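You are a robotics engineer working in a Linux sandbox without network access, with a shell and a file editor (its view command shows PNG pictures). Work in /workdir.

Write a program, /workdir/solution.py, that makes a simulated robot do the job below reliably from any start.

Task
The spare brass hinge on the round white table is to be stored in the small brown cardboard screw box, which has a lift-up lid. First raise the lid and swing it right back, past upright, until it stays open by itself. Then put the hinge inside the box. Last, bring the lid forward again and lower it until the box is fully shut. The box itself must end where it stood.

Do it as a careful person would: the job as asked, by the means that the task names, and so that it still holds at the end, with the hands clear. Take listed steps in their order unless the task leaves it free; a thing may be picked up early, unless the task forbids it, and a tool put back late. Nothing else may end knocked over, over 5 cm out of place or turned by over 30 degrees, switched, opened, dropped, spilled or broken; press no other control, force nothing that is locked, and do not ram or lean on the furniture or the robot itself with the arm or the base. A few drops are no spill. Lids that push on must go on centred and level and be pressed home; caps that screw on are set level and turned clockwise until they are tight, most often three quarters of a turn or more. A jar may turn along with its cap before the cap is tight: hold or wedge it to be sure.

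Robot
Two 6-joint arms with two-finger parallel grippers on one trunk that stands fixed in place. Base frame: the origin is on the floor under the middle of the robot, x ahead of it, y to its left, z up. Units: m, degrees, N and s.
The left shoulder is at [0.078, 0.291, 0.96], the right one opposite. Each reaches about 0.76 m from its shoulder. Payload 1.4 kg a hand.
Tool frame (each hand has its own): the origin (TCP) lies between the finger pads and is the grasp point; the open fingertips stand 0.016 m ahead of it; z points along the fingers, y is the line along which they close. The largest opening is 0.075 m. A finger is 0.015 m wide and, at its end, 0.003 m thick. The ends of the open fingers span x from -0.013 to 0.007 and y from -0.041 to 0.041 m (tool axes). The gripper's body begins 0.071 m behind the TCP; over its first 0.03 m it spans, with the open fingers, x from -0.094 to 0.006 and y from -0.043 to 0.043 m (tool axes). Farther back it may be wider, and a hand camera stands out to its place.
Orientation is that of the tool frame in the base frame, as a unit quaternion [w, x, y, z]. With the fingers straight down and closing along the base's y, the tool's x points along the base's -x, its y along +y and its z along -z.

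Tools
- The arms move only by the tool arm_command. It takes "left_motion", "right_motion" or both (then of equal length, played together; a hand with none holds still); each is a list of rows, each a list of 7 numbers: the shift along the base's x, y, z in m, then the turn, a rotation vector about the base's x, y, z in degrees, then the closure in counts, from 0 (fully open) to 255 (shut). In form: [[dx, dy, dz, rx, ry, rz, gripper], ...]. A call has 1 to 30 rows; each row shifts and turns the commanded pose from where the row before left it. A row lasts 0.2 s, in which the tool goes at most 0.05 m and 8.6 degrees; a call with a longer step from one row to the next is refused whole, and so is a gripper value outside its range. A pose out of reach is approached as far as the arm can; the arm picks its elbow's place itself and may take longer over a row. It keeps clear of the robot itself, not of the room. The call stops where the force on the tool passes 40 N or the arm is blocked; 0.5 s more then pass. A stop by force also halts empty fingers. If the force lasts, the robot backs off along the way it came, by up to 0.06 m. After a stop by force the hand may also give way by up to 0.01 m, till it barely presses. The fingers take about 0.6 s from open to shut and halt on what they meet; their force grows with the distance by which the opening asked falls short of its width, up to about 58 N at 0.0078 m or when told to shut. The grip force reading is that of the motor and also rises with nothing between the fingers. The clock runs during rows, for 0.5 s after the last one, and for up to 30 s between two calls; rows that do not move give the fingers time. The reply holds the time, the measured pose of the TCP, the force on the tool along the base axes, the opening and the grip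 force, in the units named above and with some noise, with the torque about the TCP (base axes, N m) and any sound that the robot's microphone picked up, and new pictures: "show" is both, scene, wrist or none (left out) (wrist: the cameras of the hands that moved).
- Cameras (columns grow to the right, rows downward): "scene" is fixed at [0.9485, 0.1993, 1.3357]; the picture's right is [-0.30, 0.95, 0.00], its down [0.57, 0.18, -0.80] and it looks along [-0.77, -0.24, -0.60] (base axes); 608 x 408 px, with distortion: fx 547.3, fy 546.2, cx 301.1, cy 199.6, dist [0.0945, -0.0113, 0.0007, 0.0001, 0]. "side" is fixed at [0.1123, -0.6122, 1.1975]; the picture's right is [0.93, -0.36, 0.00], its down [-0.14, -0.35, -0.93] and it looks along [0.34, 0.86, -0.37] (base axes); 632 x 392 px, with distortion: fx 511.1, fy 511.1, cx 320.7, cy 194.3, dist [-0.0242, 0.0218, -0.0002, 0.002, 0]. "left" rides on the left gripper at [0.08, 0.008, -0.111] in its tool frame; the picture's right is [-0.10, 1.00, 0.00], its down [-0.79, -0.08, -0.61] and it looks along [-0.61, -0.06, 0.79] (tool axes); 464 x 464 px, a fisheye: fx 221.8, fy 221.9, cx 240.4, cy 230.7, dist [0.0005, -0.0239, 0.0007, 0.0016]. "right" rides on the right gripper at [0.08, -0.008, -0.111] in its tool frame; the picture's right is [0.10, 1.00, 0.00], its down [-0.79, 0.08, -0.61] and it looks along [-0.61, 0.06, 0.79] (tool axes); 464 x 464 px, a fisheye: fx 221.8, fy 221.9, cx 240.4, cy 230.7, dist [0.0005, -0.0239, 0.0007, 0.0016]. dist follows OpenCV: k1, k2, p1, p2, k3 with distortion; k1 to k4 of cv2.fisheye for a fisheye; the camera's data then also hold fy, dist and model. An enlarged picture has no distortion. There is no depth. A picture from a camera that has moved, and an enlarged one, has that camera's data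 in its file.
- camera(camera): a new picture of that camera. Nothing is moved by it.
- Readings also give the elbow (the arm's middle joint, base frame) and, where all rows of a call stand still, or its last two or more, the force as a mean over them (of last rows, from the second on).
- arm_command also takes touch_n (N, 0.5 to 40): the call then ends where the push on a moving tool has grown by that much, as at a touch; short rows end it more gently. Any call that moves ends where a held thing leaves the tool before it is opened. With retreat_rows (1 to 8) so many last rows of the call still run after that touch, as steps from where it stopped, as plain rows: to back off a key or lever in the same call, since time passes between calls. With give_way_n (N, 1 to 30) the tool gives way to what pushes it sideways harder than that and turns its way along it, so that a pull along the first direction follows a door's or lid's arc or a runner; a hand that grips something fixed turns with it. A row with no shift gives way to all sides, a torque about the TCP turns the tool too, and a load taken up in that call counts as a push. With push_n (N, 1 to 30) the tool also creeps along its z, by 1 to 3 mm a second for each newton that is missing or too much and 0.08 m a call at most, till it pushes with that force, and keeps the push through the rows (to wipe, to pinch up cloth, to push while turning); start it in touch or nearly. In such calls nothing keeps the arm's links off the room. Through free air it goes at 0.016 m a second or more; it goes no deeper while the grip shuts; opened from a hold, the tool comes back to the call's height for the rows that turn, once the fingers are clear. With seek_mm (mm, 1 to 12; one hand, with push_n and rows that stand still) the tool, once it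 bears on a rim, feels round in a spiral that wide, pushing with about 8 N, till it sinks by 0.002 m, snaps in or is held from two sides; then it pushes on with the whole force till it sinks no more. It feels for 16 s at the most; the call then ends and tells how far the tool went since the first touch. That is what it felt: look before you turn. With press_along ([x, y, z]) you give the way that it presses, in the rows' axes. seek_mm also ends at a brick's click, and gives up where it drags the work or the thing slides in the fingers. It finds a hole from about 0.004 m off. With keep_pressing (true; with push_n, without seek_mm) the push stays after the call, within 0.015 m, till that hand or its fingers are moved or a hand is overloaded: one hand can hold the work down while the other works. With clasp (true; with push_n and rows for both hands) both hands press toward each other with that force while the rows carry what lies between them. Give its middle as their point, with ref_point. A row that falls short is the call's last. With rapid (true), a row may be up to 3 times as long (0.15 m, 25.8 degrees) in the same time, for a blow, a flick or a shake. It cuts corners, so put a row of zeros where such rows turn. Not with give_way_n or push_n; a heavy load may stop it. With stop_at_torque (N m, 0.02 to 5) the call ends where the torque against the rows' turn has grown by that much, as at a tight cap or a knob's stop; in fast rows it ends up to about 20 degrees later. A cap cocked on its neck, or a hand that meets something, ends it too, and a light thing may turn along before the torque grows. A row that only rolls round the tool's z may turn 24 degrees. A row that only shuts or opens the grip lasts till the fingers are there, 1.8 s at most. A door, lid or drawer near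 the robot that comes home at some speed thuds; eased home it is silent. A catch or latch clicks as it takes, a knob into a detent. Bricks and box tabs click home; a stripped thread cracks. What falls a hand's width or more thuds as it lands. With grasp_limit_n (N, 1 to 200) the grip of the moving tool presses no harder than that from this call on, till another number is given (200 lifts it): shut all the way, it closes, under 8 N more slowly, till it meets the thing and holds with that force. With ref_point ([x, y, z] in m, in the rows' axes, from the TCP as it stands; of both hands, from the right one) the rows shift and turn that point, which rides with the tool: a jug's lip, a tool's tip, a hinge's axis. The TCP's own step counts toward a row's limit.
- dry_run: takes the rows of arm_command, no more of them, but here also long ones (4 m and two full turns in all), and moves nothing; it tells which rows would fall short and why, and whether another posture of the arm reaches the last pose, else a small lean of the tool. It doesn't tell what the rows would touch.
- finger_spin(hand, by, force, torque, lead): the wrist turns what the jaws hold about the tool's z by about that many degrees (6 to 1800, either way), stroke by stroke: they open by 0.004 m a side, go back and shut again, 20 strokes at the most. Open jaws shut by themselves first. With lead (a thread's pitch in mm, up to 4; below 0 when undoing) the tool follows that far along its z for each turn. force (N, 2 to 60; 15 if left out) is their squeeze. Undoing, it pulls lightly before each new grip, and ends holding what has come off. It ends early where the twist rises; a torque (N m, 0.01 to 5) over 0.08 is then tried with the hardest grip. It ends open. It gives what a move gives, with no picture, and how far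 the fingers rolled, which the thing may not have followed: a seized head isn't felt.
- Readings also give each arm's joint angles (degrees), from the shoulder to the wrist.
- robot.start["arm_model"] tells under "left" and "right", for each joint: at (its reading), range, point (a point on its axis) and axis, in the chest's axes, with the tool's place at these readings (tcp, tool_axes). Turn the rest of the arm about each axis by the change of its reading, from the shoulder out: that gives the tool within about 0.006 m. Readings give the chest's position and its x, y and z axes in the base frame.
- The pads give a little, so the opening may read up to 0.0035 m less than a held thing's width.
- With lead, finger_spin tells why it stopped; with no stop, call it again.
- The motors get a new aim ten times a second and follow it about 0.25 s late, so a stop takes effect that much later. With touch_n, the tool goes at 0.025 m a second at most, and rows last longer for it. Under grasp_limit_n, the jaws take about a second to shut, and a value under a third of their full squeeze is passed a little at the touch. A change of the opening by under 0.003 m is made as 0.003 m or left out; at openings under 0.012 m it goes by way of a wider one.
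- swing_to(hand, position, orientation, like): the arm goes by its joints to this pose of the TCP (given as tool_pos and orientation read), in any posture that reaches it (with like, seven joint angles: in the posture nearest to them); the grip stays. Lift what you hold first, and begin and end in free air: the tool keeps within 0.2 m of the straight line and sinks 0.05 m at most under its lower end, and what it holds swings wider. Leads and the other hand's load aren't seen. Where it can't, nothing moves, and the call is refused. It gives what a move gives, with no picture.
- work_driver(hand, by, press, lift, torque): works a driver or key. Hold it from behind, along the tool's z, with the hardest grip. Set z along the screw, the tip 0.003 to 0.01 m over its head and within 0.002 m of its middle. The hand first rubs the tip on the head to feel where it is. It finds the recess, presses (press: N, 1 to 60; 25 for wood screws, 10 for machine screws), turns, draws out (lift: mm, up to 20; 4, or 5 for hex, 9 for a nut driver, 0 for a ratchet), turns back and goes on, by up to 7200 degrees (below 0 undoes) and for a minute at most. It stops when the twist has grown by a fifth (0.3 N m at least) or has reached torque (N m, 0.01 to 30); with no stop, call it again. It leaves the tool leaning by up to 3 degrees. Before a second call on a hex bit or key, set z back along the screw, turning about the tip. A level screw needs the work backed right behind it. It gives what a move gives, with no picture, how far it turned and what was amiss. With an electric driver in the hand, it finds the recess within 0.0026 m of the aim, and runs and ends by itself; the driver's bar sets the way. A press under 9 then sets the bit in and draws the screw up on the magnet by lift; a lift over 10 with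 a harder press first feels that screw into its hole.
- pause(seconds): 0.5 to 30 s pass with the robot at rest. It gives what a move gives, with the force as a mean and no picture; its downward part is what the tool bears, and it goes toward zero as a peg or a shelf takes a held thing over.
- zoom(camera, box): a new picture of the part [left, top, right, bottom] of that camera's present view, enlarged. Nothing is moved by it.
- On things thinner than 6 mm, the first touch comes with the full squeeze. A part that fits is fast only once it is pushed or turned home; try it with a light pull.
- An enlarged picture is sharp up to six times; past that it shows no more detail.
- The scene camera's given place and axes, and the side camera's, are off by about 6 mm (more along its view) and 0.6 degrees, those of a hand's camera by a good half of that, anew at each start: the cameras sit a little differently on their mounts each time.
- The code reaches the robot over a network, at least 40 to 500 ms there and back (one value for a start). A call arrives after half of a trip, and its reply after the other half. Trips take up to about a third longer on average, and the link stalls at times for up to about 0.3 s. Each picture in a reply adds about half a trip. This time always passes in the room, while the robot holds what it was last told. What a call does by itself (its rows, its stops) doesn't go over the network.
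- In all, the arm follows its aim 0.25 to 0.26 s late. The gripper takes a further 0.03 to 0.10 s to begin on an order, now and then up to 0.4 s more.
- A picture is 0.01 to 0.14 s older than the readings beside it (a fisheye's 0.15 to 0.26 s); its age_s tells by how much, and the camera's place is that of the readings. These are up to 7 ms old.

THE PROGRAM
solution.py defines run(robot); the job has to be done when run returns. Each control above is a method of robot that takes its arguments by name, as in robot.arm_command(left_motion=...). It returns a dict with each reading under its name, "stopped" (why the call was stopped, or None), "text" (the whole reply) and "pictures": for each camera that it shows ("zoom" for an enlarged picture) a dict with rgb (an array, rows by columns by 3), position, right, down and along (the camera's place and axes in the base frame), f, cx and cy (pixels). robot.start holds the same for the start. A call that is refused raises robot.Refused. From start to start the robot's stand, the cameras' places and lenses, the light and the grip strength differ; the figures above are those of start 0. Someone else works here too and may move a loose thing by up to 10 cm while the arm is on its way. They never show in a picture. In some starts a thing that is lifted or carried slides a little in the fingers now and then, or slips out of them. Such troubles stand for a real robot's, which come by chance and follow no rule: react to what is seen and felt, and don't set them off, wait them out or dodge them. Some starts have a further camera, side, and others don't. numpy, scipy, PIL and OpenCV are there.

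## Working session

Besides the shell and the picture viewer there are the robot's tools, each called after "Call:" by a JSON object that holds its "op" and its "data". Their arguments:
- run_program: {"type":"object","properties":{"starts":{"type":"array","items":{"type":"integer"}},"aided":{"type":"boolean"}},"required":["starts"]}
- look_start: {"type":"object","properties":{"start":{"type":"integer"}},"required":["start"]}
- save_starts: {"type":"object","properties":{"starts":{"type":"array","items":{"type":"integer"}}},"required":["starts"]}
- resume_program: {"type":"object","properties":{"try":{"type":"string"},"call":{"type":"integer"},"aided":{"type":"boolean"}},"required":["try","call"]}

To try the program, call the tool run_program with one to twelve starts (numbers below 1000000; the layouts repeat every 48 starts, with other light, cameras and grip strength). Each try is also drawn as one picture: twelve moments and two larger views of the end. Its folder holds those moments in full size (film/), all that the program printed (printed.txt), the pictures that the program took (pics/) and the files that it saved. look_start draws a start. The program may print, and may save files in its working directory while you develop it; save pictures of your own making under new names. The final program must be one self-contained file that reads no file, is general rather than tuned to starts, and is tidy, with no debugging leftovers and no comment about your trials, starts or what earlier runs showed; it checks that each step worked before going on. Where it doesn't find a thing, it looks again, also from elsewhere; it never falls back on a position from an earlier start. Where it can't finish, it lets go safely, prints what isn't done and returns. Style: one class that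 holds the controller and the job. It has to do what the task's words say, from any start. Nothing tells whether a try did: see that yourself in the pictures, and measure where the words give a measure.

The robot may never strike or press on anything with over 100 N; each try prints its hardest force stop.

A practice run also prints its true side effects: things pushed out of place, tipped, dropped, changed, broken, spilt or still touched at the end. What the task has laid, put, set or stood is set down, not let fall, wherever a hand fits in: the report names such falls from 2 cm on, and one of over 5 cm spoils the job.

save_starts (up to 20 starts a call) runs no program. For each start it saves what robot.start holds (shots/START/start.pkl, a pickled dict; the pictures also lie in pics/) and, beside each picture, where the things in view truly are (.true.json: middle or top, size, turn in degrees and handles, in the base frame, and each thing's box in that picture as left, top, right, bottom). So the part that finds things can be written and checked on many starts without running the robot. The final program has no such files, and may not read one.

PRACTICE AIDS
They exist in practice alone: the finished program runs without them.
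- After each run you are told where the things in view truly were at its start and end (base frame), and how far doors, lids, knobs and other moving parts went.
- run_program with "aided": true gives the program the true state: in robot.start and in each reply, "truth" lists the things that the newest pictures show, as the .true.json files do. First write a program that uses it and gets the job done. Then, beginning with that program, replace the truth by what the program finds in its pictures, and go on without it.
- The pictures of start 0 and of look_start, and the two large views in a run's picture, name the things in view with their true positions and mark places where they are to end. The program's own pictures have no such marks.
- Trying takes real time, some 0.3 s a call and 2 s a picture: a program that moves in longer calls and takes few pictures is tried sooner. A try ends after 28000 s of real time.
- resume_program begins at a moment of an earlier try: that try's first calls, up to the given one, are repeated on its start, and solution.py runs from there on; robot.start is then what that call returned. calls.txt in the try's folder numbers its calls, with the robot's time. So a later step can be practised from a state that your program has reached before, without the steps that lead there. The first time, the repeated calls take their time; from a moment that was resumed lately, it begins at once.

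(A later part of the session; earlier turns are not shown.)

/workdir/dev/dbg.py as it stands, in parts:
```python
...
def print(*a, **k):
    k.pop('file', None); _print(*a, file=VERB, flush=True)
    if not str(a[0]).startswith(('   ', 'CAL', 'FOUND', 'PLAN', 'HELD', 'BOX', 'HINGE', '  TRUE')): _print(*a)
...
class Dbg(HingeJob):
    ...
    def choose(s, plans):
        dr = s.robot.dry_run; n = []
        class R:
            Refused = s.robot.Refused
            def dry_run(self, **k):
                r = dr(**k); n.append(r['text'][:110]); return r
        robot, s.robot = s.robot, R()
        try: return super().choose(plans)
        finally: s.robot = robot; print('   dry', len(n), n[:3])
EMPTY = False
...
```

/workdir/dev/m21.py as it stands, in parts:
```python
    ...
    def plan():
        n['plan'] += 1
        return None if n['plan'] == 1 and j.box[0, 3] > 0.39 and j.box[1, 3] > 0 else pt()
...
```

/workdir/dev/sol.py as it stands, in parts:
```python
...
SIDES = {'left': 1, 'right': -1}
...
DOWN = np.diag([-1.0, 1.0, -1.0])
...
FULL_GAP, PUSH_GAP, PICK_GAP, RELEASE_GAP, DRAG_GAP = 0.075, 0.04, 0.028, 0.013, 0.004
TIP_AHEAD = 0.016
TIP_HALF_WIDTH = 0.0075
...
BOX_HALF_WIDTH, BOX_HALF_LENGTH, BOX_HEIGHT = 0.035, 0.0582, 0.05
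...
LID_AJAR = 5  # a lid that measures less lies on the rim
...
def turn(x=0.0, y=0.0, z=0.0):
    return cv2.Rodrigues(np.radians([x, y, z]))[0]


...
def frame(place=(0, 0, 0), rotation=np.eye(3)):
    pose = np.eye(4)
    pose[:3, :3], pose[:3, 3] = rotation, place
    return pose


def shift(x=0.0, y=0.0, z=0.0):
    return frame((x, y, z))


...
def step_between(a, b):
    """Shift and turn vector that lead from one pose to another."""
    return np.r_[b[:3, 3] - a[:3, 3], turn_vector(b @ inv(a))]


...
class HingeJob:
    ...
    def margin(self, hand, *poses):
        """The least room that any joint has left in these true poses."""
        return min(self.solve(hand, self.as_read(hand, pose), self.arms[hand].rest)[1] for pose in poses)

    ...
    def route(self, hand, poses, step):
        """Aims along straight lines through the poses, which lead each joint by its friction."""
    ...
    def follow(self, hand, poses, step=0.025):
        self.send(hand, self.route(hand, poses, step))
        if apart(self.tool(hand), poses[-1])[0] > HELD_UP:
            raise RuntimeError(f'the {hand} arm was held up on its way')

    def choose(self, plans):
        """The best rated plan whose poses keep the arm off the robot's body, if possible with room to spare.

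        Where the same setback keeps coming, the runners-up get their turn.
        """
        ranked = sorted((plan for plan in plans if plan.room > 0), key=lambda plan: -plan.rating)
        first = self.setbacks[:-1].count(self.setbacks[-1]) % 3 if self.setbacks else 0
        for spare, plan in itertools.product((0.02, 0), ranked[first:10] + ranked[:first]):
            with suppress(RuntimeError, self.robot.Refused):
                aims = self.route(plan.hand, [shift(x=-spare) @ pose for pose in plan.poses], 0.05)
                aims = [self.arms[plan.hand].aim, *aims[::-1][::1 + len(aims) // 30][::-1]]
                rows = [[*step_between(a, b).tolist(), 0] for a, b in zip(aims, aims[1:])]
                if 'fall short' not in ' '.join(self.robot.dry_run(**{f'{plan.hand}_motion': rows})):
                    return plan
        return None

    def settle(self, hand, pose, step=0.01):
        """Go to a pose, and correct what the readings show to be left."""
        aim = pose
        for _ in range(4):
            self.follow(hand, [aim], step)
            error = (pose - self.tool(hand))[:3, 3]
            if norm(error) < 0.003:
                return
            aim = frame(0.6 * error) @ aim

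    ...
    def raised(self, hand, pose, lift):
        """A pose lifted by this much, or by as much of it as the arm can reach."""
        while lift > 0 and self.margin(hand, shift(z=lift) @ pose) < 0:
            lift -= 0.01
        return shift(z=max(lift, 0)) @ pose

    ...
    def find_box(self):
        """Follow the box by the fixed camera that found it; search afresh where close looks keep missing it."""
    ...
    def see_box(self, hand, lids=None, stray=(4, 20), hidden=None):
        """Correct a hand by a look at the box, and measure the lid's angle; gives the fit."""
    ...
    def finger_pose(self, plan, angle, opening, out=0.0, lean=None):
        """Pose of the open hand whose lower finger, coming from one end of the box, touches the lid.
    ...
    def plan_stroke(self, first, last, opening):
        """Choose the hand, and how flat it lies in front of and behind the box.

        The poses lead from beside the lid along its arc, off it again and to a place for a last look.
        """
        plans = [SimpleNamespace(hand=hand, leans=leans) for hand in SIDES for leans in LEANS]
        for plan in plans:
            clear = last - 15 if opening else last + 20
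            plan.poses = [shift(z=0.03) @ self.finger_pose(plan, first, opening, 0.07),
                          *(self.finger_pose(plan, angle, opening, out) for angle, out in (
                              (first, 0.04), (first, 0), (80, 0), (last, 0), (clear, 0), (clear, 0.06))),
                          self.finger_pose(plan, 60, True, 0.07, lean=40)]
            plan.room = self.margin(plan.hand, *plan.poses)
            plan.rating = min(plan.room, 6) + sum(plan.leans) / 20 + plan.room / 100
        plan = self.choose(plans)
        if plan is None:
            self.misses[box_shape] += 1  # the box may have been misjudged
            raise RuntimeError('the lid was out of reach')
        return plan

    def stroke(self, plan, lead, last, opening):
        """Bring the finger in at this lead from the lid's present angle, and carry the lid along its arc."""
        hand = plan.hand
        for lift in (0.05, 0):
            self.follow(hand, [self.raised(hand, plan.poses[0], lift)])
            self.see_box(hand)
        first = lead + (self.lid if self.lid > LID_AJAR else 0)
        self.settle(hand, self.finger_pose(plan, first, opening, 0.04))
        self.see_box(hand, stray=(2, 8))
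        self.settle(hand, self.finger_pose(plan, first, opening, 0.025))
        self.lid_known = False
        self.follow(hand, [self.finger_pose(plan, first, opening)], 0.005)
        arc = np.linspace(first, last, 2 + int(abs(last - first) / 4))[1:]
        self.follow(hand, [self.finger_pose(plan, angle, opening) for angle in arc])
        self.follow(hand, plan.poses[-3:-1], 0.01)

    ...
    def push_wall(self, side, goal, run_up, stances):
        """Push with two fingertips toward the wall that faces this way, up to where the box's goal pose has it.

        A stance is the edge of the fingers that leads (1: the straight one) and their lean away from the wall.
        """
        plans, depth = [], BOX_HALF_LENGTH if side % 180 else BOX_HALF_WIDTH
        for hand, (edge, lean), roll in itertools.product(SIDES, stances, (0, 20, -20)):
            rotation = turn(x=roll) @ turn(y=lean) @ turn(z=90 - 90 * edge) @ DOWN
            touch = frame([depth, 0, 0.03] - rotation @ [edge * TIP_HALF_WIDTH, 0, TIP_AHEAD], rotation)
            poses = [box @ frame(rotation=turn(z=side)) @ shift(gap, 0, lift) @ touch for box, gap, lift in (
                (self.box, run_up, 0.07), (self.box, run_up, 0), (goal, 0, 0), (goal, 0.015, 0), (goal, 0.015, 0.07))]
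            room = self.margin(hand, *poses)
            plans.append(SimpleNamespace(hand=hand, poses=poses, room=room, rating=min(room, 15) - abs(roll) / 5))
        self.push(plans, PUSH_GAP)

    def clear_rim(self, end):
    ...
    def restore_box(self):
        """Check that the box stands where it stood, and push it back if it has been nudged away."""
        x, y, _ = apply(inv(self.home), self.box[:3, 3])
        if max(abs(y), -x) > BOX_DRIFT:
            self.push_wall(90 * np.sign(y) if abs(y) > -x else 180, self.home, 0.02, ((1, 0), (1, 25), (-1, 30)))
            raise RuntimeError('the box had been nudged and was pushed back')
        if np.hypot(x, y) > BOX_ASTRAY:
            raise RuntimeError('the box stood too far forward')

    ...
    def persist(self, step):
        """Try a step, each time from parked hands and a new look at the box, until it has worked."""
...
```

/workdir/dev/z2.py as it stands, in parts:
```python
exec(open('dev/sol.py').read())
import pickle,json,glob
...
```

```bash
cd /workdir; python3 - <<'E'
s=open('dev/sol.py').read()
a=s.index("    def choose(self, plans):"); b=s.index("    def settle(self")
s=s[:a]+'''    def reaches(self, hand, poses):
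        """Whether the arm can go through these poses, and keeps off the robot's body in doing so."""
        with suppress(RuntimeError, self.robot.Refused):
            aims = self.route(hand, poses, 0.05)
            aims = [self.arms[hand].aim, *aims[::-1][::1 + len(aims) // 30][::-1]]
            rows = [[*step_between(a, b).tolist(), 0] for a, b in zip(aims, aims[1:])]
            return 'fall short' not in ' '.join(self.robot.dry_run(**{f'{hand}_motion': rows}))
        return False

    def choose(self, plans):
        """The best rated plan that is in reach, if possible with room to spare toward the robot's body.

        Where the same setback keeps coming, the runners-up get their turn.
        """
        ranked = sorted((plan for plan in plans if plan.room > 0), key=lambda plan: -plan.rating)
        feasible = (plan for spare, plan in itertools.product((0.02, 0), ranked[:12])
                    if self.reaches(plan.hand, [shift(x=-spare) @ pose for pose in plan.poses]))
        turns = 1 + (self.setbacks[:-1].count(self.setbacks[-1]) % 3 if self.setbacks else 0)
        return [None, *itertools.islice(feasible, turns)][-1]

'''+s[b:]
s=s.replace("""            plan.rating = min(plan.room, 6) + sum(plan.leans) / 20 + plan.room / 100
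""","""            stretch = norm(self.box[:3, 3] - self.arms[plan.hand].points[1])
            plan.rating = min(plan.room, 6) + sum(plan.leans) / 20 - 3 * stretch
""")
s=s.replace("""        for lift in (0.05, 0):
            self.follow(hand, [self.raised(hand, plan.poses[0], lift)])
            self.see_box(hand)
        first = lead + (self.lid if self.lid > LID_AJAR else 0)
        self.settle(hand, self.finger_pose(plan, first, opening, 0.04))
        self.see_box(hand, stray=(2, 8))
        self.settle(hand, self.finger_pose(plan, first, opening, 0.025))
""","""        for lookout in (self.raised(hand, plan.poses[0], 0.05), plan.poses[0]):
            if self.reaches(hand, [lookout]):
                self.follow(hand, [lookout])
                self.see_box(hand)
        first = lead + (self.lid if self.lid > LID_AJAR else 0)
        for out in (0.04, 0.027):
            self.settle(hand, self.finger_pose(plan, first, opening, out))
            self.see_box(hand, stray=(2, 8))
        self.settle(hand, self.finger_pose(plan, first, opening, 0.024))
        if not self.reaches(hand, plan.poses[2:]):
            raise RuntimeError('the close looks showed the stroke to be out of reach')
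""")
open('dev/sol.py','w').write(s)
d=open('dev/dbg.py').read()
d=d.replace("print('   dry', len(n), n[:3])","print('   dry', len(n), [x[-60:] for x in n[:2]])")
open('dev/dbg.py','w').write(d)
E
awk 'length>120' dev/sol.py; cat dev/sol.py dev/dbg.py > solution.py
```

```text
(no output)
```

Call:
{"op": "run_program", "data": {"starts": [9051,7035,9025,9026,9037,7009], "aided": true}}

```text
start 9051: the program ran to its end; ended at 226 s after 190 calls; force stops 0; side effects: none; picture: runs/073_start9051/film.png
truly, at the start (base frame, m): screw box lid middle [0.372, -0.204, 0.771], turned to -0.0 degrees (shut 0.0, open 150.0); hinge middle [0.314, -0.351, 0.723], turned 45.0 degrees; brown screw box middle [0.375, -0.205, 0.745], turned 75.0 degrees; screw box flap middle [0.415, -0.216, 0.77], turned to 4.0 degrees (shut 90.0, open 0.0)
truly, at the end (base frame, m): screw box lid middle [0.374, -0.202, 0.771], turned to -0.0 degrees (shut 0.0, open 150.0); hinge middle [0.362, -0.201, 0.735], turned 164.0 degrees; brown screw box middle [0.376, -0.202, 0.745], turned 74.0 degrees; screw box flap middle [0.416, -0.214, 0.771], turned to 1.4 degrees (shut 90.0, open 0.0); wood screw middle [0.379, -0.176, 0.727], turned -107.0 degrees
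truly, parts that move: screw box lid turns from 0 (shut) to 150 (open) degrees: -0 at the start, -0 to 144.8 on the way, -0 at the end; screw box flap turns from 90 (shut) to 0 (open) degrees: 4 at the start, 0.6 to 4 on the way, 1.4 at the end
STROKE right (70, 68) 18
LID 146.3
STROKE left (70, 68) 25
Setback: the close looks showed the stroke to be out of reach.
STROKE right (68, 55) 17
LID -0.4
The hinge is in the shut box.

start 7035: the program ran to its end; ended at 306 s after 216 calls; force stops 0; side effects: none; picture: runs/073_start7035/film.png
truly, at the start (base frame, m): screw box lid middle [0.372, -0.204, 0.771], turned to -0.0 degrees (shut 0.0, open 150.0); hinge middle [0.314, -0.351, 0.723], turned 45.0 degrees; brown screw box middle [0.375, -0.205, 0.745], turned 75.0 degrees; screw box flap middle [0.415, -0.216, 0.77], turned to 4.0 degrees (shut 90.0, open 0.0)
truly, at the end (base frame, m): screw box lid middle [0.378, -0.201, 0.771], turned to -0.0 degrees (shut 0.0, open 150.0); hinge middle [0.374, -0.198, 0.736], turned 163.0 degrees; brown screw box middle [0.38, -0.202, 0.745], turned 75.0 degrees; screw box flap middle [0.42, -0.213, 0.771], turned to 1.4 degrees (shut 90.0, open 0.0); wood screw middle [0.356, -0.224, 0.727], turned 75.0 degrees; wood screw middle [0.374, -0.228, 0.726], turned 74.0 degrees; wood screw middle [0.394, -0.235, 0.727], turned 74.0 degrees
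truly, parts that move: screw box lid turns from 0 (shut) to 150 (open) degrees: -0 at the start, -0 to 145.6 on the way, -0 at the end; screw box flap turns from 90 (shut) to 0 (open) degrees: 4 at the start, 0.9 to 4 on the way, 1.4 at the end
STROKE right (70, 68) 18
LID 146.5
Setback: the right arm stopped: stopped in row 2 (right hand): the held thing left the tool; the commanded pose is now the measured one.
PUSH right [ 23.5 -23.5  87.8] 31
STROKE left (70, 68) 24
Setback: the close looks showed the stroke to be out of reach.
STROKE right (62, 50) 23
LID -0.5
The hinge is in the shut box.

start 9025: the program ran to its end; ended at 222 s after 151 calls; force stops 0; side effects: none; picture: runs/073_start9025/film.png
truly, at the start (base frame, m): screw box lid middle [0.372, -0.204, 0.771], turned to -0.0 degrees (shut 0.0, open 150.0); hinge middle [0.314, -0.351, 0.723], turned 45.0 degrees; brown screw box middle [0.375, -0.205, 0.745], turned 75.0 degrees; screw box flap middle [0.415, -0.216, 0.77], turned to 4.0 degrees (shut 90.0, open 0.0)
truly, at the end (base frame, m): screw box lid middle [0.371, -0.204, 0.771], turned to -0.0 degrees (shut 0.0, open 150.0); hinge middle [0.361, -0.202, 0.735], turned 165.0 degrees; brown screw box middle [0.373, -0.205, 0.745], turned 75.0 degrees; screw box flap middle [0.413, -0.215, 0.771], turned to 1.5 degrees (shut 90.0, open 0.0)
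truly, parts that move: screw box lid turns from 0 (shut) to 150 (open) degrees: -0 at the start, -0 to 146.7 on the way, -0 at the end; screw box flap turns from 90 (shut) to 0 (open) degrees: 4 at the start, 0.4 to 4 on the way, 1.5 at the end
STROKE right (70, 68) 18
LID 147.7
STROKE left (70, 68) 18
LID -0.2
The hinge is in the shut box.

start 9026: the program ran to its end; ended at 254 s after 179 calls; force stops 0; side effects: none; picture: runs/073_start9026/film.png
truly, at the start (base frame, m): screw box lid middle [0.358, 0.019, 0.771], turned to -0.0 degrees (shut 0.0, open 150.0); hinge middle [0.42, -0.126, 0.723], turned 90.0 degrees; brown screw box middle [0.36, 0.02, 0.745], turned 120.0 degrees; screw box flap middle [0.396, 0.041, 0.77], turned to 4.0 degrees (shut 90.0, open 0.0)
truly, at the end (base frame, m): screw box lid middle [0.356, 0.019, 0.771], turned to -0.0 degrees (shut 0.0, open 150.0); hinge middle [0.347, 0.013, 0.735], turned -151.0 degrees; brown screw box middle [0.359, 0.02, 0.745], turned 119.0 degrees; long rail middle [0.465, -0.581, 0.83], turned 180.0 degrees; long rail middle [0.48, -0.578, 0.81], turned -180.0 degrees; short rail middle [0.31, -0.7, 0.81], turned -179.0 degrees; screw box flap middle [0.395, 0.04, 0.771], turned to 1.8 degrees (shut 90.0, open 0.0)
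truly, parts that move: screw box lid turns from 0 (shut) to 150 (open) degrees: -0 at the start, -0 to 150 on the way, -0 at the end; screw box flap turns from 90 (shut) to 0 (open) degrees: 4 at the start, 1.5 to 4 on the way, 1.8 at the end
STROKE left (62, 50) 8
LID 150.8
STROKE right (70, 68) 9
Setback: the close looks showed the stroke to be out of reach.
STROKE right (62, 50) 8
LID -0.4
The hinge is in the shut box.

start 9037: the program ran to its end; ended at 191 s after 160 calls; force stops 0; side effects: none; picture: runs/073_start9037/film.png
truly, at the start (base frame, m): screw box lid middle [0.372, -0.204, 0.771], turned to -0.0 degrees (shut 0.0, open 150.0); hinge middle [0.314, -0.351, 0.723], turned 45.0 degrees; brown screw box middle [0.375, -0.205, 0.745], turned 75.0 degrees; screw box flap middle [0.415, -0.216, 0.77], turned to 4.0 degrees (shut 90.0, open 0.0); mud kitchen frame middle [0.74, -0.287, 0.72], turned 76.0 degrees
truly, at the end (base frame, m): screw box lid middle [0.369, -0.205, 0.771], turned to -0.0 degrees (shut 0.0, open 150.0); hinge middle [0.359, -0.203, 0.735], turned 166.0 degrees; brown screw box middle [0.372, -0.206, 0.745], turned 76.0 degrees; screw box flap middle [0.412, -0.216, 0.771], turned to 1.4 degrees (shut 90.0, open 0.0)
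truly, parts that move: screw box lid turns from 0 (shut) to 150 (open) degrees: -0 at the start, -0 to 147 on the way, -0 at the end; screw box flap turns from 90 (shut) to 0 (open) degrees: 4 at the start, 0 to 4 on the way, 1.4 at the end
STROKE right (70, 68) 18
LID 148.1
STROKE left (70, 68) 27
LID -0.3
The hinge is in the shut box.

start 7009: the program ran to its end; ended at 234 s after 179 calls; force stops 0; side effects: none; picture: runs/073_start7009/film.png
truly, at the start (base frame, m): screw box lid middle [0.372, -0.204, 0.771], turned to -0.0 degrees (shut 0.0, open 150.0); hinge middle [0.314, -0.351, 0.723], turned 45.0 degrees; brown screw box middle [0.375, -0.205, 0.745], turned 75.0 degrees; screw box flap middle [0.415, -0.216, 0.77], turned to 4.0 degrees (shut 90.0, open 0.0); long rail middle [0.024, -0.704, 0.83], turned 135.0 degrees; long rail middle [0.037, -0.713, 0.81], turned 135.0 degrees
truly, at the end (base frame, m): screw box lid middle [0.37, -0.203, 0.771], turned to -0.0 degrees (shut 0.0, open 150.0); hinge middle [0.357, -0.202, 0.735], turned 165.0 degrees; brown screw box middle [0.372, -0.203, 0.745], turned 75.0 degrees; screw box flap middle [0.412, -0.214, 0.771], turned to 1.5 degrees (shut 90.0, open 0.0)
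truly, parts that move: screw box lid turns from 0 (shut) to 150 (open) degrees: -0 at the start, -0 to 145.9 on the way, -0 at the end; screw box flap turns from 90 (shut) to 0 (open) degrees: 4 at the start, 0.5 to 4 on the way, 1.5 at the end
STROKE right (70, 68) 18
LID 146.7
Setback: the hinge no longer lay where it had been seen.
STROKE left (70, 68) 27
LID -0.3
The hinge is in the shut box.
```

```bash
cd /workdir; cat > dev/m42.py <<'E'
def MAIN(j):
    for h in SIDES: j.arms[h].gap=PUSH_GAP
    j.find_box()
    j.home = j.box @ shift(0.018, 0.006, 0) @ frame(rotation=turn(z=-10))
    side=180; depth=BOX_HALF_WIDTH
    for hand in SIDES:
        for edge, lean in ((1,0),(1,25),(-1,30),(-1,20),(-1,10),(-1,0)):
            out=[]
            for roll in (0,20,-20,40,-40):
                rotation = turn(x=roll) @ turn(y=lean) @ turn(z=90 - 90 * edge) @ DOWN
                touch = frame([depth, 0, 0.03] - rotation @ [edge * TIP_HALF_WIDTH, 0, TIP_AHEAD], rotation)
                poses = [box @ frame(rotation=turn(z=side)) @ shift(gap, 0, lift) @ touch for box, gap, lift in (
                    (j.box, 0.02, 0.07), (j.box, 0.02, 0), (j.home, 0, 0), (j.home, 0.015, 0), (j.home, 0.015, 0.07))]
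                m=j.margin(hand,*poses); out.append('%d%s'%(m,'' if m<=0 else 'Y' if j.reaches(hand,poses) else 'n'))
            print(hand,edge,lean,*out)
E
cat dev/sol.py dev/dbg.py dev/m42.py > solution.py; tail -2 runs/068_start9051/calls.txt
```

```text
474 465.0 s dry_run
475 466.1 s pause
```

Call:
{"op": "resume_program", "data": {"try": "068_start9051", "call": 312, "aided": true}}

```text
start 9051: the program ran to its end; ended at 405 s after 6 calls; force stops 0; side effects: none; picture: runs/074_start9051/film.png
truly, at the start (base frame, m): screw box lid middle [0.372, -0.204, 0.771], turned to -0.0 degrees (shut 0.0, open 150.0); hinge middle [0.314, -0.351, 0.723], turned 45.0 degrees; brown screw box middle [0.375, -0.205, 0.745], turned 75.0 degrees; screw box flap middle [0.415, -0.216, 0.77], turned to 4.0 degrees (shut 90.0, open 0.0)
truly, at the end (base frame, m): screw box lid middle [0.354, -0.21, 0.771], turned to -0.0 degrees (shut 0.0, open 150.0); brown screw box middle [0.356, -0.21, 0.745], turned 85.0 degrees; screw box flap middle [0.398, -0.214, 0.771], turned to 1.4 degrees (shut 90.0, open 0.0)
truly, parts that move: screw box lid turns from 0 (shut) to 150 (open) degrees: -0 at the start, -0 to 143.5 on the way, -0 at the end; screw box flap turns from 90 (shut) to 0 (open) degrees: 4 at the start, 0.9 to 4.1 on the way, 1.4 at the end
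pe, choices)
                                       ~~~~~~~~~~~^^^^^^^^^^^^^^^^^^^^^^^^
  File "solution.py", line 647, in survey
    whole = self.view_of(camera, self.robot.camera(camera=camera)['pictures'][camera])
                                 ~~~~~~~~~~~~~~~~~^^^^^^^^^^^^^^^
           ~~~~~~~~~~~~^^
Refused: no such camera
```

Call:
{"op": "resume_program", "data": {"try": "068_start9051", "call": 311, "aided": true}}

```text
start 9051: the program ran to its end; ended at 413 s after 40 calls; force stops 0; side effects: none; picture: runs/075_start9051/film.png
truly, at the start (base frame, m): screw box lid middle [0.372, -0.204, 0.771], turned to -0.0 degrees (shut 0.0, open 150.0); hinge middle [0.314, -0.351, 0.723], turned 45.0 degrees; brown screw box middle [0.375, -0.205, 0.745], turned 75.0 degrees; screw box flap middle [0.415, -0.216, 0.77], turned to 4.0 degrees (shut 90.0, open 0.0)
truly, at the end (base frame, m): screw box lid middle [0.354, -0.21, 0.771], turned to -0.0 degrees (shut 0.0, open 150.0); brown screw box middle [0.356, -0.21, 0.745], turned 85.0 degrees; screw box flap middle [0.398, -0.214, 0.771], turned to 1.4 degrees (shut 90.0, open 0.0)
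truly, parts that move: screw box lid turns from 0 (shut) to 150 (open) degrees: -0 at the start, -0 to 143.5 on the way, -0 at the end; screw box flap turns from 90 (shut) to 0 (open) degrees: 4 at the start, 0.9 to 4.1 on the way, 1.4 at the end
left 1 0 -90 -15 -90 -14 -90
left 1 25 -8 -7 -90 -2 -90
left -1 30 8n 51n -90 51n -90
left -1 20 -90 41n -90 54n -90
left -1 10 -90 24Y -90 49Y -90
left -1 0 -90 -12 -90 32Y -90
right 1 0 -28 -14 -43 -1 -60
right 1 25 -16 -7 -23 1n -210
right -1 30 17n 31n 7n 30n 4n
right -1 20 26n 39n 17n 22n 13n
right -1 10 35Y 35Y 27Y 14Y 23n
right -1 0 43Y 26Y 38Y 7Y 35Y
```

```bash
cd /workdir; python3 - <<'E'
s=open('dev/sol.py').read()
s=s.replace("""        A stance is the edge of the fingers that leads (1: the straight one) and their lean away from the wall.
""","""        A stance is the edge of the fingers that leads (1: the straight one) and their lean away from the wall;
        earlier ones are preferred.
""")
s=s.replace("""            room = self.margin(hand, *poses)
            plans.append(SimpleNamespace(hand=hand, poses=poses, room=room, rating=min(room, 15) - abs(roll) / 5))
""","""            room = self.margin(hand, *poses)
            rating = min(room, 15) - abs(roll) / 5 - stances.index((edge, lean))
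            plans.append(SimpleNamespace(hand=hand, poses=poses, room=room, rating=rating))
""")
s=s.replace("""            self.push_wall(90 * np.sign(y) if abs(y) > -x else 180, self.home, 0.02, ((1, 0), (1, 25), (-1, 30)))
""","""            side = 90 * np.sign(y) if abs(y) > -x else 180
            self.push_wall(side, self.home, 0.025, ((1, 0), (1, 25), (-1, 30), (-1, 10)))
""")
open('dev/sol.py','w').write(s)
E
cat > dev/m42.py <<'E'
def MAIN(j):
    for h in SIDES: j.arms[h].gap=PUSH_GAP
    j.find_box()
    j.home = frame(j.box[:3,3]+[0.019,0.005,0], j.box[:3,:3]@turn(z=-10))
    print(j.persist(j.restore_box))
E
cat dev/sol.py dev/dbg.py dev/m42.py > solution.py
```

```text
(no output)
```

Call:
{"op": "resume_program", "data": {"try": "068_start9051", "call": 311, "aided": true}}

```text
start 9051: the program ran to its end; ended at 462 s after 67 calls; force stops 0; side effects: none; picture: runs/076_start9051/film.png
truly, at the start (base frame, m): screw box lid middle [0.372, -0.204, 0.771], turned to -0.0 degrees (shut 0.0, open 150.0); hinge middle [0.314, -0.351, 0.723], turned 45.0 degrees; brown screw box middle [0.375, -0.205, 0.745], turned 75.0 degrees; screw box flap middle [0.415, -0.216, 0.77], turned to 4.0 degrees (shut 90.0, open 0.0)
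truly, at the end (base frame, m): screw box lid middle [0.383, -0.209, 0.771], turned to -0.0 degrees (shut 0.0, open 150.0); brown screw box middle [0.385, -0.21, 0.745], turned 74.0 degrees; screw box flap middle [0.425, -0.221, 0.771], turned to 1.5 degrees (shut 90.0, open 0.0); wood screw middle [0.387, -0.183, 0.727], turned -107.0 degrees
truly, parts that move: screw box lid turns from 0 (shut) to 150 (open) degrees: -0 at the start, -0 to -0 on the way, -0 at the end; screw box flap turns from 90 (shut) to 0 (open) degrees: 4 at the start, 1.4 to 4 on the way, 1.5 at the end
PUSH right [ -0. -10.  -0.] 35
Setback: the box had been nudged and was pushed back.
True
```

```bash
cd /workdir; awk 'length>120' dev/sol.py | wc -l; cp dev/sol.py solution.py; cp dev/sol.py dev/sol_v9.py; python3 -c "import solution"; python3 -m pyflakes solution.py 2>&1 | head -3; diff dev/sol_v8.py dev/sol.py | grep -c '^[<>]'
```

```text
0
python3.13: No module named pyflakes
52
```

Call:
{"op": "run_program", "data": {"starts": [11041,11045,11049,11064,11067,11042,11046,11065,11043,11083,11040,11044]}}

```text
start 11041: the program ran to its end; ended at 289 s after 202 calls; force stops 0; side effects: none; picture: runs/077_start11041/film.png
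truly, at the start (base frame, m): screw box lid middle [0.372, -0.204, 0.771], turned to -0.0 degrees (shut 0.0, open 150.0); hinge middle [0.314, -0.351, 0.723], turned 45.0 degrees; brown screw box middle [0.375, -0.205, 0.745], turned 75.0 degrees; screw box flap middle [0.415, -0.216, 0.77], turned to 4.0 degrees (shut 90.0, open 0.0)
truly, at the end (base frame, m): screw box lid middle [0.376, -0.2, 0.771], turned to -0.0 degrees (shut 0.0, open 150.0); hinge middle [0.364, -0.2, 0.734], turned 162.0 degrees; brown screw box middle [0.379, -0.201, 0.745], turned 73.0 degrees; screw box flap middle [0.418, -0.213, 0.771], turned to 1.4 degrees (shut 90.0, open 0.0)
truly, parts that move: screw box lid turns from 0 (shut) to 150 (open) degrees: -0 at the start, -0 to 144.5 on the way, -0 at the end; screw box flap turns from 90 (shut) to 0 (open) degrees: 4 at the start, 0 to 4 on the way, 1.4 at the end
Setback: the right arm stopped: stopped in row 1 (right hand): the held thing left the tool; the commanded pose is now the measured one.
Setback: the close looks showed the stroke to be out of reach.
The hinge is in the shut box.

start 11045: the program ran to its end; ended at 236 s after 153 calls; force stops 0; side effects: none; picture: runs/077_start11045/film.png
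truly, at the start (base frame, m): screw box lid middle [0.372, -0.204, 0.771], turned to -0.0 degrees (shut 0.0, open 150.0); hinge middle [0.314, -0.351, 0.723], turned 45.0 degrees; brown screw box middle [0.375, -0.205, 0.745], turned 75.0 degrees; screw box flap middle [0.415, -0.216, 0.77], turned to 4.0 degrees (shut 90.0, open 0.0); long rail middle [0.024, -0.704, 0.83], turned 135.0 degrees; long rail middle [0.037, -0.713, 0.81], turned 135.0 degrees
truly, at the end (base frame, m): screw box lid middle [0.369, -0.204, 0.771], turned to -0.0 degrees (shut 0.0, open 150.0); hinge middle [0.359, -0.203, 0.735], turned 166.0 degrees; brown screw box middle [0.372, -0.205, 0.745], turned 76.0 degrees; screw box flap middle [0.412, -0.215, 0.771], turned to 1.4 degrees (shut 90.0, open 0.0)
truly, parts that move: screw box lid turns from 0 (shut) to 150 (open) degrees: -0 at the start, -0 to 145.5 on the way, -0 at the end; screw box flap turns from 90 (shut) to 0 (open) degrees: 4 at the start, 0.2 to 4 on the way, 1.4 at the end
The hinge is in the shut box.

start 11049: the program ran to its end; ended at 211 s after 166 calls; force stops 0; side effects: none; picture: runs/077_start11049/film.png
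truly, at the start (base frame, m): screw box lid middle [0.372, -0.204, 0.771], turned to -0.0 degrees (shut 0.0, open 150.0); hinge middle [0.314, -0.351, 0.723], turned 45.0 degrees; brown screw box middle [0.375, -0.205, 0.745], turned 75.0 degrees; screw box flap middle [0.415, -0.216, 0.77], turned to 4.0 degrees (shut 90.0, open 0.0)
truly, at the end (base frame, m): screw box lid middle [0.369, -0.203, 0.771], turned to -0.0 degrees (shut 0.0, open 150.0); hinge middle [0.359, -0.202, 0.735], turned 166.0 degrees; brown screw box middle [0.371, -0.204, 0.745], turned 76.0 degrees; screw box flap middle [0.412, -0.214, 0.771], turned to 1.5 degrees (shut 90.0, open 0.0)
truly, parts that move: screw box lid turns from 0 (shut) to 150 (open) degrees: -0 at the start, -0 to 146.2 on the way, -0 at the end; screw box flap turns from 90 (shut) to 0 (open) degrees: 4 at the start, 0.4 to 4 on the way, 1.5 at the end
Setback: the right arm stopped: out of reach.
The hinge is in the shut box.

start 11064: the program ran to its end; ended at 191 s after 150 calls; force stops 0; side effects: none; picture: runs/077_start11064/film.png
truly, at the start (base frame, m): screw box lid middle [0.372, -0.204, 0.771], turned to -0.0 degrees (shut 0.0, open 150.0); hinge middle [0.314, -0.351, 0.723], turned 45.0 degrees; brown screw box middle [0.375, -0.205, 0.745], turned 75.0 degrees; screw box flap middle [0.415, -0.216, 0.77], turned to 4.0 degrees (shut 90.0, open 0.0)
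truly, at the end (base frame, m): screw box lid middle [0.369, -0.205, 0.771], turned to -0.0 degrees (shut 0.0, open 150.0); hinge middle [0.359, -0.201, 0.735], turned 166.0 degrees; brown screw box middle [0.371, -0.205, 0.745], turned 76.0 degrees; screw box flap middle [0.411, -0.215, 0.771], turned to 1.4 degrees (shut 90.0, open 0.0)
truly, parts that move: screw box lid turns from 0 (shut) to 150 (open) degrees: -0 at the start, -0 to 145.1 on the way, -0 at the end; screw box flap turns from 90 (shut) to 0 (open) degrees: 4 at the start, 0 to 4 on the way, 1.4 at the end
The hinge is in the shut box.

start 11067: the program ran to its end; ended at 307 s after 219 calls; force stops 0; side effects: none; picture: runs/077_start11067/film.png
truly, at the start (base frame, m): screw box lid middle [0.372, -0.204, 0.771], turned to -0.0 degrees (shut 0.0, open 150.0); hinge middle [0.314, -0.351, 0.723], turned 45.0 degrees; brown screw box middle [0.375, -0.205, 0.745], turned 75.0 degrees; screw box flap middle [0.415, -0.216, 0.77], turned to 4.0 degrees (shut 90.0, open 0.0); long rail middle [0.024, -0.704, 0.83], turned 135.0 degrees; long rail middle [0.037, -0.713, 0.81], turned 135.0 degrees
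truly, at the end (base frame, m): screw box lid middle [0.372, -0.2, 0.771], turned to -0.0 degrees (shut 0.0, open 150.0); hinge middle [0.361, -0.197, 0.735], turned 164.0 degrees; brown screw box middle [0.375, -0.201, 0.745], turned 74.0 degrees; screw box flap middle [0.415, -0.212, 0.771], turned to 1.5 degrees (shut 90.0, open 0.0); wood screw middle [0.391, -0.235, 0.727], turned 73.0 degrees; wood screw middle [0.382, -0.229, 0.726], turned -107.0 degrees
truly, parts that move: screw box lid turns from 0 (shut) to 150 (open) degrees: -0 at the start, -0 to 143.7 on the way, -0 at the end; screw box flap turns from 90 (shut) to 0 (open) degrees: 4 at the start, 1 to 4 on the way, 1.5 at the end
Setback: the hinge no longer lay where it had been seen.
Setback: the close looks showed the stroke to be out of reach.
The hinge is in the shut box.

start 11042: the program ran to its end; ended at 210 s after 175 calls; force stops 0; side effects: none; picture: runs/077_start11042/film.png
truly, at the start (base frame, m): screw box lid middle [0.358, 0.019, 0.771], turned to -0.0 degrees (shut 0.0, open 150.0); hinge middle [0.42, -0.126, 0.723], turned 90.0 degrees; brown screw box middle [0.36, 0.02, 0.745], turned 120.0 degrees; screw box flap middle [0.396, 0.041, 0.77], turned to 4.0 degrees (shut 90.0, open 0.0)
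truly, at the end (base frame, m): screw box lid middle [0.354, 0.018, 0.771], turned to -0.0 degrees (shut 0.0, open 150.0); hinge middle [0.343, 0.013, 0.735], turned -152.0 degrees; brown screw box middle [0.356, 0.019, 0.745], turned 118.0 degrees; long rail middle [0.465, -0.581, 0.83], turned 180.0 degrees; long rail middle [0.48, -0.578, 0.81], turned -180.0 degrees; screw box flap middle [0.393, 0.039, 0.771], turned to 1.4 degrees (shut 90.0, open 0.0); short rail middle [0.31, -0.7, 0.81], turned -179.0 degrees
truly, parts that move: screw box lid turns from 0 (shut) to 150 (open) degrees: -0 at the start, -0 to 150 on the way, -0 at the end; screw box flap turns from 90 (shut) to 0 (open) degrees: 4 at the start, 0.4 to 4 on the way, 1.4 at the end
Setback: the close looks showed the stroke to be out of reach.
The hinge is in the shut box.

start 11046: the program ran to its end; ended at 183 s after 144 calls; force stops 0; side effects: none; picture: runs/077_start11046/film.png
truly, at the start (base frame, m): screw box lid middle [0.358, 0.019, 0.771], turned to -0.0 degrees (shut 0.0, open 150.0); hinge middle [0.42, -0.126, 0.723], turned 90.0 degrees; brown screw box middle [0.36, 0.02, 0.745], turned 120.0 degrees; screw box flap middle [0.396, 0.041, 0.77], turned to 4.0 degrees (shut 90.0, open 0.0); long rail middle [0.465, -0.581, 0.83], turned 180.0 degrees; long rail middle [0.48, -0.578, 0.81], turned -180.0 degrees; mud kitchen frame middle [0.676, 0.221, 0.72], turned 121.0 degrees
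truly, at the end (base frame, m): screw box lid middle [0.354, 0.018, 0.771], turned to -0.0 degrees (shut 0.0, open 150.0); hinge middle [0.344, 0.012, 0.735], turned -151.0 degrees; brown screw box middle [0.357, 0.019, 0.745], turned 119.0 degrees; long rail middle [0.465, -0.581, 0.83], turned 180.0 degrees; long rail middle [0.48, -0.578, 0.81], turned -180.0 degrees; short rail middle [0.31, -0.7, 0.81], turned -179.0 degrees; screw box flap middle [0.393, 0.039, 0.771], turned to 1.4 degrees (shut 90.0, open 0.0)
truly, parts that move: screw box lid turns from 0 (shut) to 150 (open) degrees: -0 at the start, -0 to 147.4 on the way, -0 at the end; screw box flap turns from 90 (shut) to 0 (open) degrees: 4 at the start, 0.2 to 4 on the way, 1.4 at the end
The hinge is in the shut box.

start 11065: the program ran to its end; ended at 259 s after 193 calls; force stops 0; side effects: none; picture: runs/077_start11065/film.png
truly, at the start (base frame, m): screw box lid middle [0.358, 0.019, 0.771], turned to -0.0 degrees (shut 0.0, open 150.0); hinge middle [0.42, -0.126, 0.723], turned 90.0 degrees; brown screw box middle [0.36, 0.02, 0.745], turned 120.0 degrees; screw box flap middle [0.396, 0.041, 0.77], turned to 4.0 degrees (shut 90.0, open 0.0)
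truly, at the end (base frame, m): screw box lid middle [0.356, 0.019, 0.771], turned to -0.0 degrees (shut 0.0, open 150.0); hinge middle [0.347, 0.013, 0.735], turned -151.0 degrees; brown screw box middle [0.359, 0.02, 0.745], turned 119.0 degrees; long rail middle [0.465, -0.581, 0.83], turned 180.0 degrees; long rail middle [0.48, -0.578, 0.81], turned -180.0 degrees; short rail middle [0.31, -0.7, 0.81], turned -179.0 degrees; screw box flap middle [0.395, 0.04, 0.771], turned to 1.4 degrees (shut 90.0, open 0.0)
truly, parts that move: screw box lid turns from 0 (shut) to 150 (open) degrees: -0 at the start, -0 to 148.1 on the way, -0 at the end; screw box flap turns from 90 (shut) to 0 (open) degrees: 4 at the start, 0 to 4 on the way, 1.4 at the end
Setback: the right arm stopped: stopped in row 2 (right hand): the held thing left the tool; the commanded pose is now the measured one.
The hinge is in the shut box.

start 11043: the program ran to its end; ended at 223 s after 159 calls; force stops 0; side effects: none; picture: runs/077_start11043/film.png
truly, at the start (base frame, m): screw box lid middle [0.408, 0.069, 0.771], turned to -0.0 degrees (shut 0.0, open 150.0); hinge middle [0.47, -0.076, 0.723], turned 90.0 degrees; brown screw box middle [0.41, 0.07, 0.745], turned 120.0 degrees; screw box flap middle [0.446, 0.091, 0.77], turned to 4.0 degrees (shut 90.0, open 0.0)
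truly, at the end (base frame, m): screw box lid middle [0.411, 0.063, 0.771], turned to -0.0 degrees (shut 0.0, open 150.0); hinge middle [0.404, 0.055, 0.735], turned -145.0 degrees; brown screw box middle [0.413, 0.064, 0.745], turned 124.0 degrees; long rail middle [0.515, -0.531, 0.83], turned 180.0 degrees; long rail middle [0.53, -0.528, 0.81], turned -180.0 degrees; short rail middle [0.36, -0.65, 0.81], turned -179.0 degrees; screw box flap middle [0.448, 0.088, 0.771], turned to 1.4 degrees (shut 90.0, open 0.0); corner block middle [0.08, -0.645, 0.822], turned 98.0 degrees
truly, parts that move: screw box lid turns from 0 (shut) to 150 (open) degrees: -0 at the start, -0 to 147.7 on the way, -0 at the end; screw box flap turns from 90 (shut) to 0 (open) degrees: 4 at the start, 0.2 to 4 on the way, 1.4 at the end
The hinge is in the shut box.

start 11083: the program ran to its end; ended at 307 s after 236 calls; force stops 0; side effects: none; picture: runs/077_start11083/film.png
truly, at the start (base frame, m): screw box lid middle [0.408, 0.069, 0.771], turned to -0.0 degrees (shut 0.0, open 150.0); hinge middle [0.47, -0.076, 0.723], turned 90.0 degrees; brown screw box middle [0.41, 0.07, 0.745], turned 120.0 degrees; screw box flap middle [0.446, 0.091, 0.77], turned to 4.0 degrees (shut 90.0, open 0.0)
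truly, at the end (base frame, m): screw box lid middle [0.409, 0.066, 0.771], turned to -0.0 degrees (shut 0.0, open 150.0); hinge middle [0.399, 0.059, 0.735], turned -146.0 degrees; brown screw box middle [0.411, 0.067, 0.745], turned 124.0 degrees; long rail middle [0.515, -0.531, 0.83], turned 180.0 degrees; long rail middle [0.53, -0.528, 0.81], turned -180.0 degrees; short rail middle [0.36, -0.65, 0.81], turned -179.0 degrees; screw box flap middle [0.446, 0.09, 0.771], turned to 1.5 degrees (shut 90.0, open 0.0); corner block middle [0.08, -0.645, 0.822], turned 98.0 degrees
truly, parts that move: screw box lid turns from 0 (shut) to 150 (open) degrees: -0 at the start, -0 to 150 on the way, -0 at the end; screw box flap turns from 90 (shut) to 0 (open) degrees: 4 at the start, 0.2 to 4 on the way, 1.5 at the end
Setback: the right arm stopped: stopped in row 5 (right hand): the held thing left the tool; the commanded pose is now the measured one.
Setback: the box had been nudged and was pushed back.
The hinge is in the shut box.

start 11040: the program ran to its end; ended at 262 s after 190 calls; force stops 0; side effects: none; picture: runs/077_start11040/film.png
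truly, at the start (base frame, m): screw box lid middle [0.458, 0.069, 0.771], turned to -0.0 degrees (shut 0.0, open 150.0); hinge middle [0.52, -0.076, 0.723], turned 90.0 degrees; brown screw box middle [0.46, 0.07, 0.745], turned 120.0 degrees; screw box flap middle [0.496, 0.091, 0.77], turned to 4.0 degrees (shut 90.0, open 0.0)
truly, at the end (base frame, m): screw box lid middle [0.46, 0.064, 0.771], turned to -0.0 degrees (shut 0.0, open 150.0); hinge middle [0.451, 0.06, 0.735], turned -149.0 degrees; brown screw box middle [0.462, 0.066, 0.745], turned 121.0 degrees; corner block middle [0.13, -0.645, 0.822], turned 98.0 degrees; short rail middle [0.41, -0.65, 0.81], turned -179.0 degrees; long rail middle [0.565, -0.531, 0.83], turned 180.0 degrees; long rail middle [0.58, -0.528, 0.81], turned -180.0 degrees; screw box flap middle [0.498, 0.087, 0.771], turned to 1.5 degrees (shut 90.0, open 0.0); corner block middle [0.055, -0.65, 0.822], turned 85.0 degrees
truly, parts that move: screw box lid turns from 0 (shut) to 150 (open) degrees: -0 at the start, -0 to 147.5 on the way, -0 at the end; screw box flap turns from 90 (shut) to 0 (open) degrees: 4 at the start, 1 to 4 on the way, 1.5 at the end
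Setback: the right arm stopped: stopped in row 6 (right hand): the held thing left the tool; the commanded pose is now the measured one.
The hinge is in the shut box.

start 11044: the program ran to its end; ended at 299 s after 208 calls; force stops 0; side effects: none; picture: runs/077_start11044/film.png
truly, at the start (base frame, m): screw box lid middle [0.458, 0.069, 0.771], turned to -0.0 degrees (shut 0.0, open 150.0); hinge middle [0.52, -0.076, 0.723], turned 90.0 degrees; brown screw box middle [0.46, 0.07, 0.745], turned 120.0 degrees; screw box flap middle [0.496, 0.091, 0.77], turned to 4.0 degrees (shut 90.0, open 0.0)
truly, at the end (base frame, m): screw box lid middle [0.459, 0.066, 0.771], turned to -0.0 degrees (shut 0.0, open 150.0); hinge middle [0.45, 0.06, 0.735], turned -148.0 degrees; brown screw box middle [0.461, 0.067, 0.745], turned 122.0 degrees; corner block middle [0.13, -0.645, 0.822], turned 98.0 degrees; short rail middle [0.41, -0.65, 0.81], turned -179.0 degrees; long rail middle [0.565, -0.531, 0.83], turned 180.0 degrees; long rail middle [0.58, -0.528, 0.81], turned -180.0 degrees; screw box flap middle [0.496, 0.089, 0.771], turned to 1.4 degrees (shut 90.0, open 0.0); corner block middle [0.055, -0.65, 0.822], turned 85.0 degrees
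truly, parts that move: screw box lid turns from 0 (shut) to 150 (open) degrees: -0 at the start, -0 to 147.4 on the way, -0 at the end; screw box flap turns from 90 (shut) to 0 (open) degrees: 4 at the start, 0.5 to 4 on the way, 1.4 at the end
Setback: the right arm stopped: stopped in row 6 (right hand): the held thing left the tool; the commanded pose is now the measured one.
The hinge is in the shut box.
```

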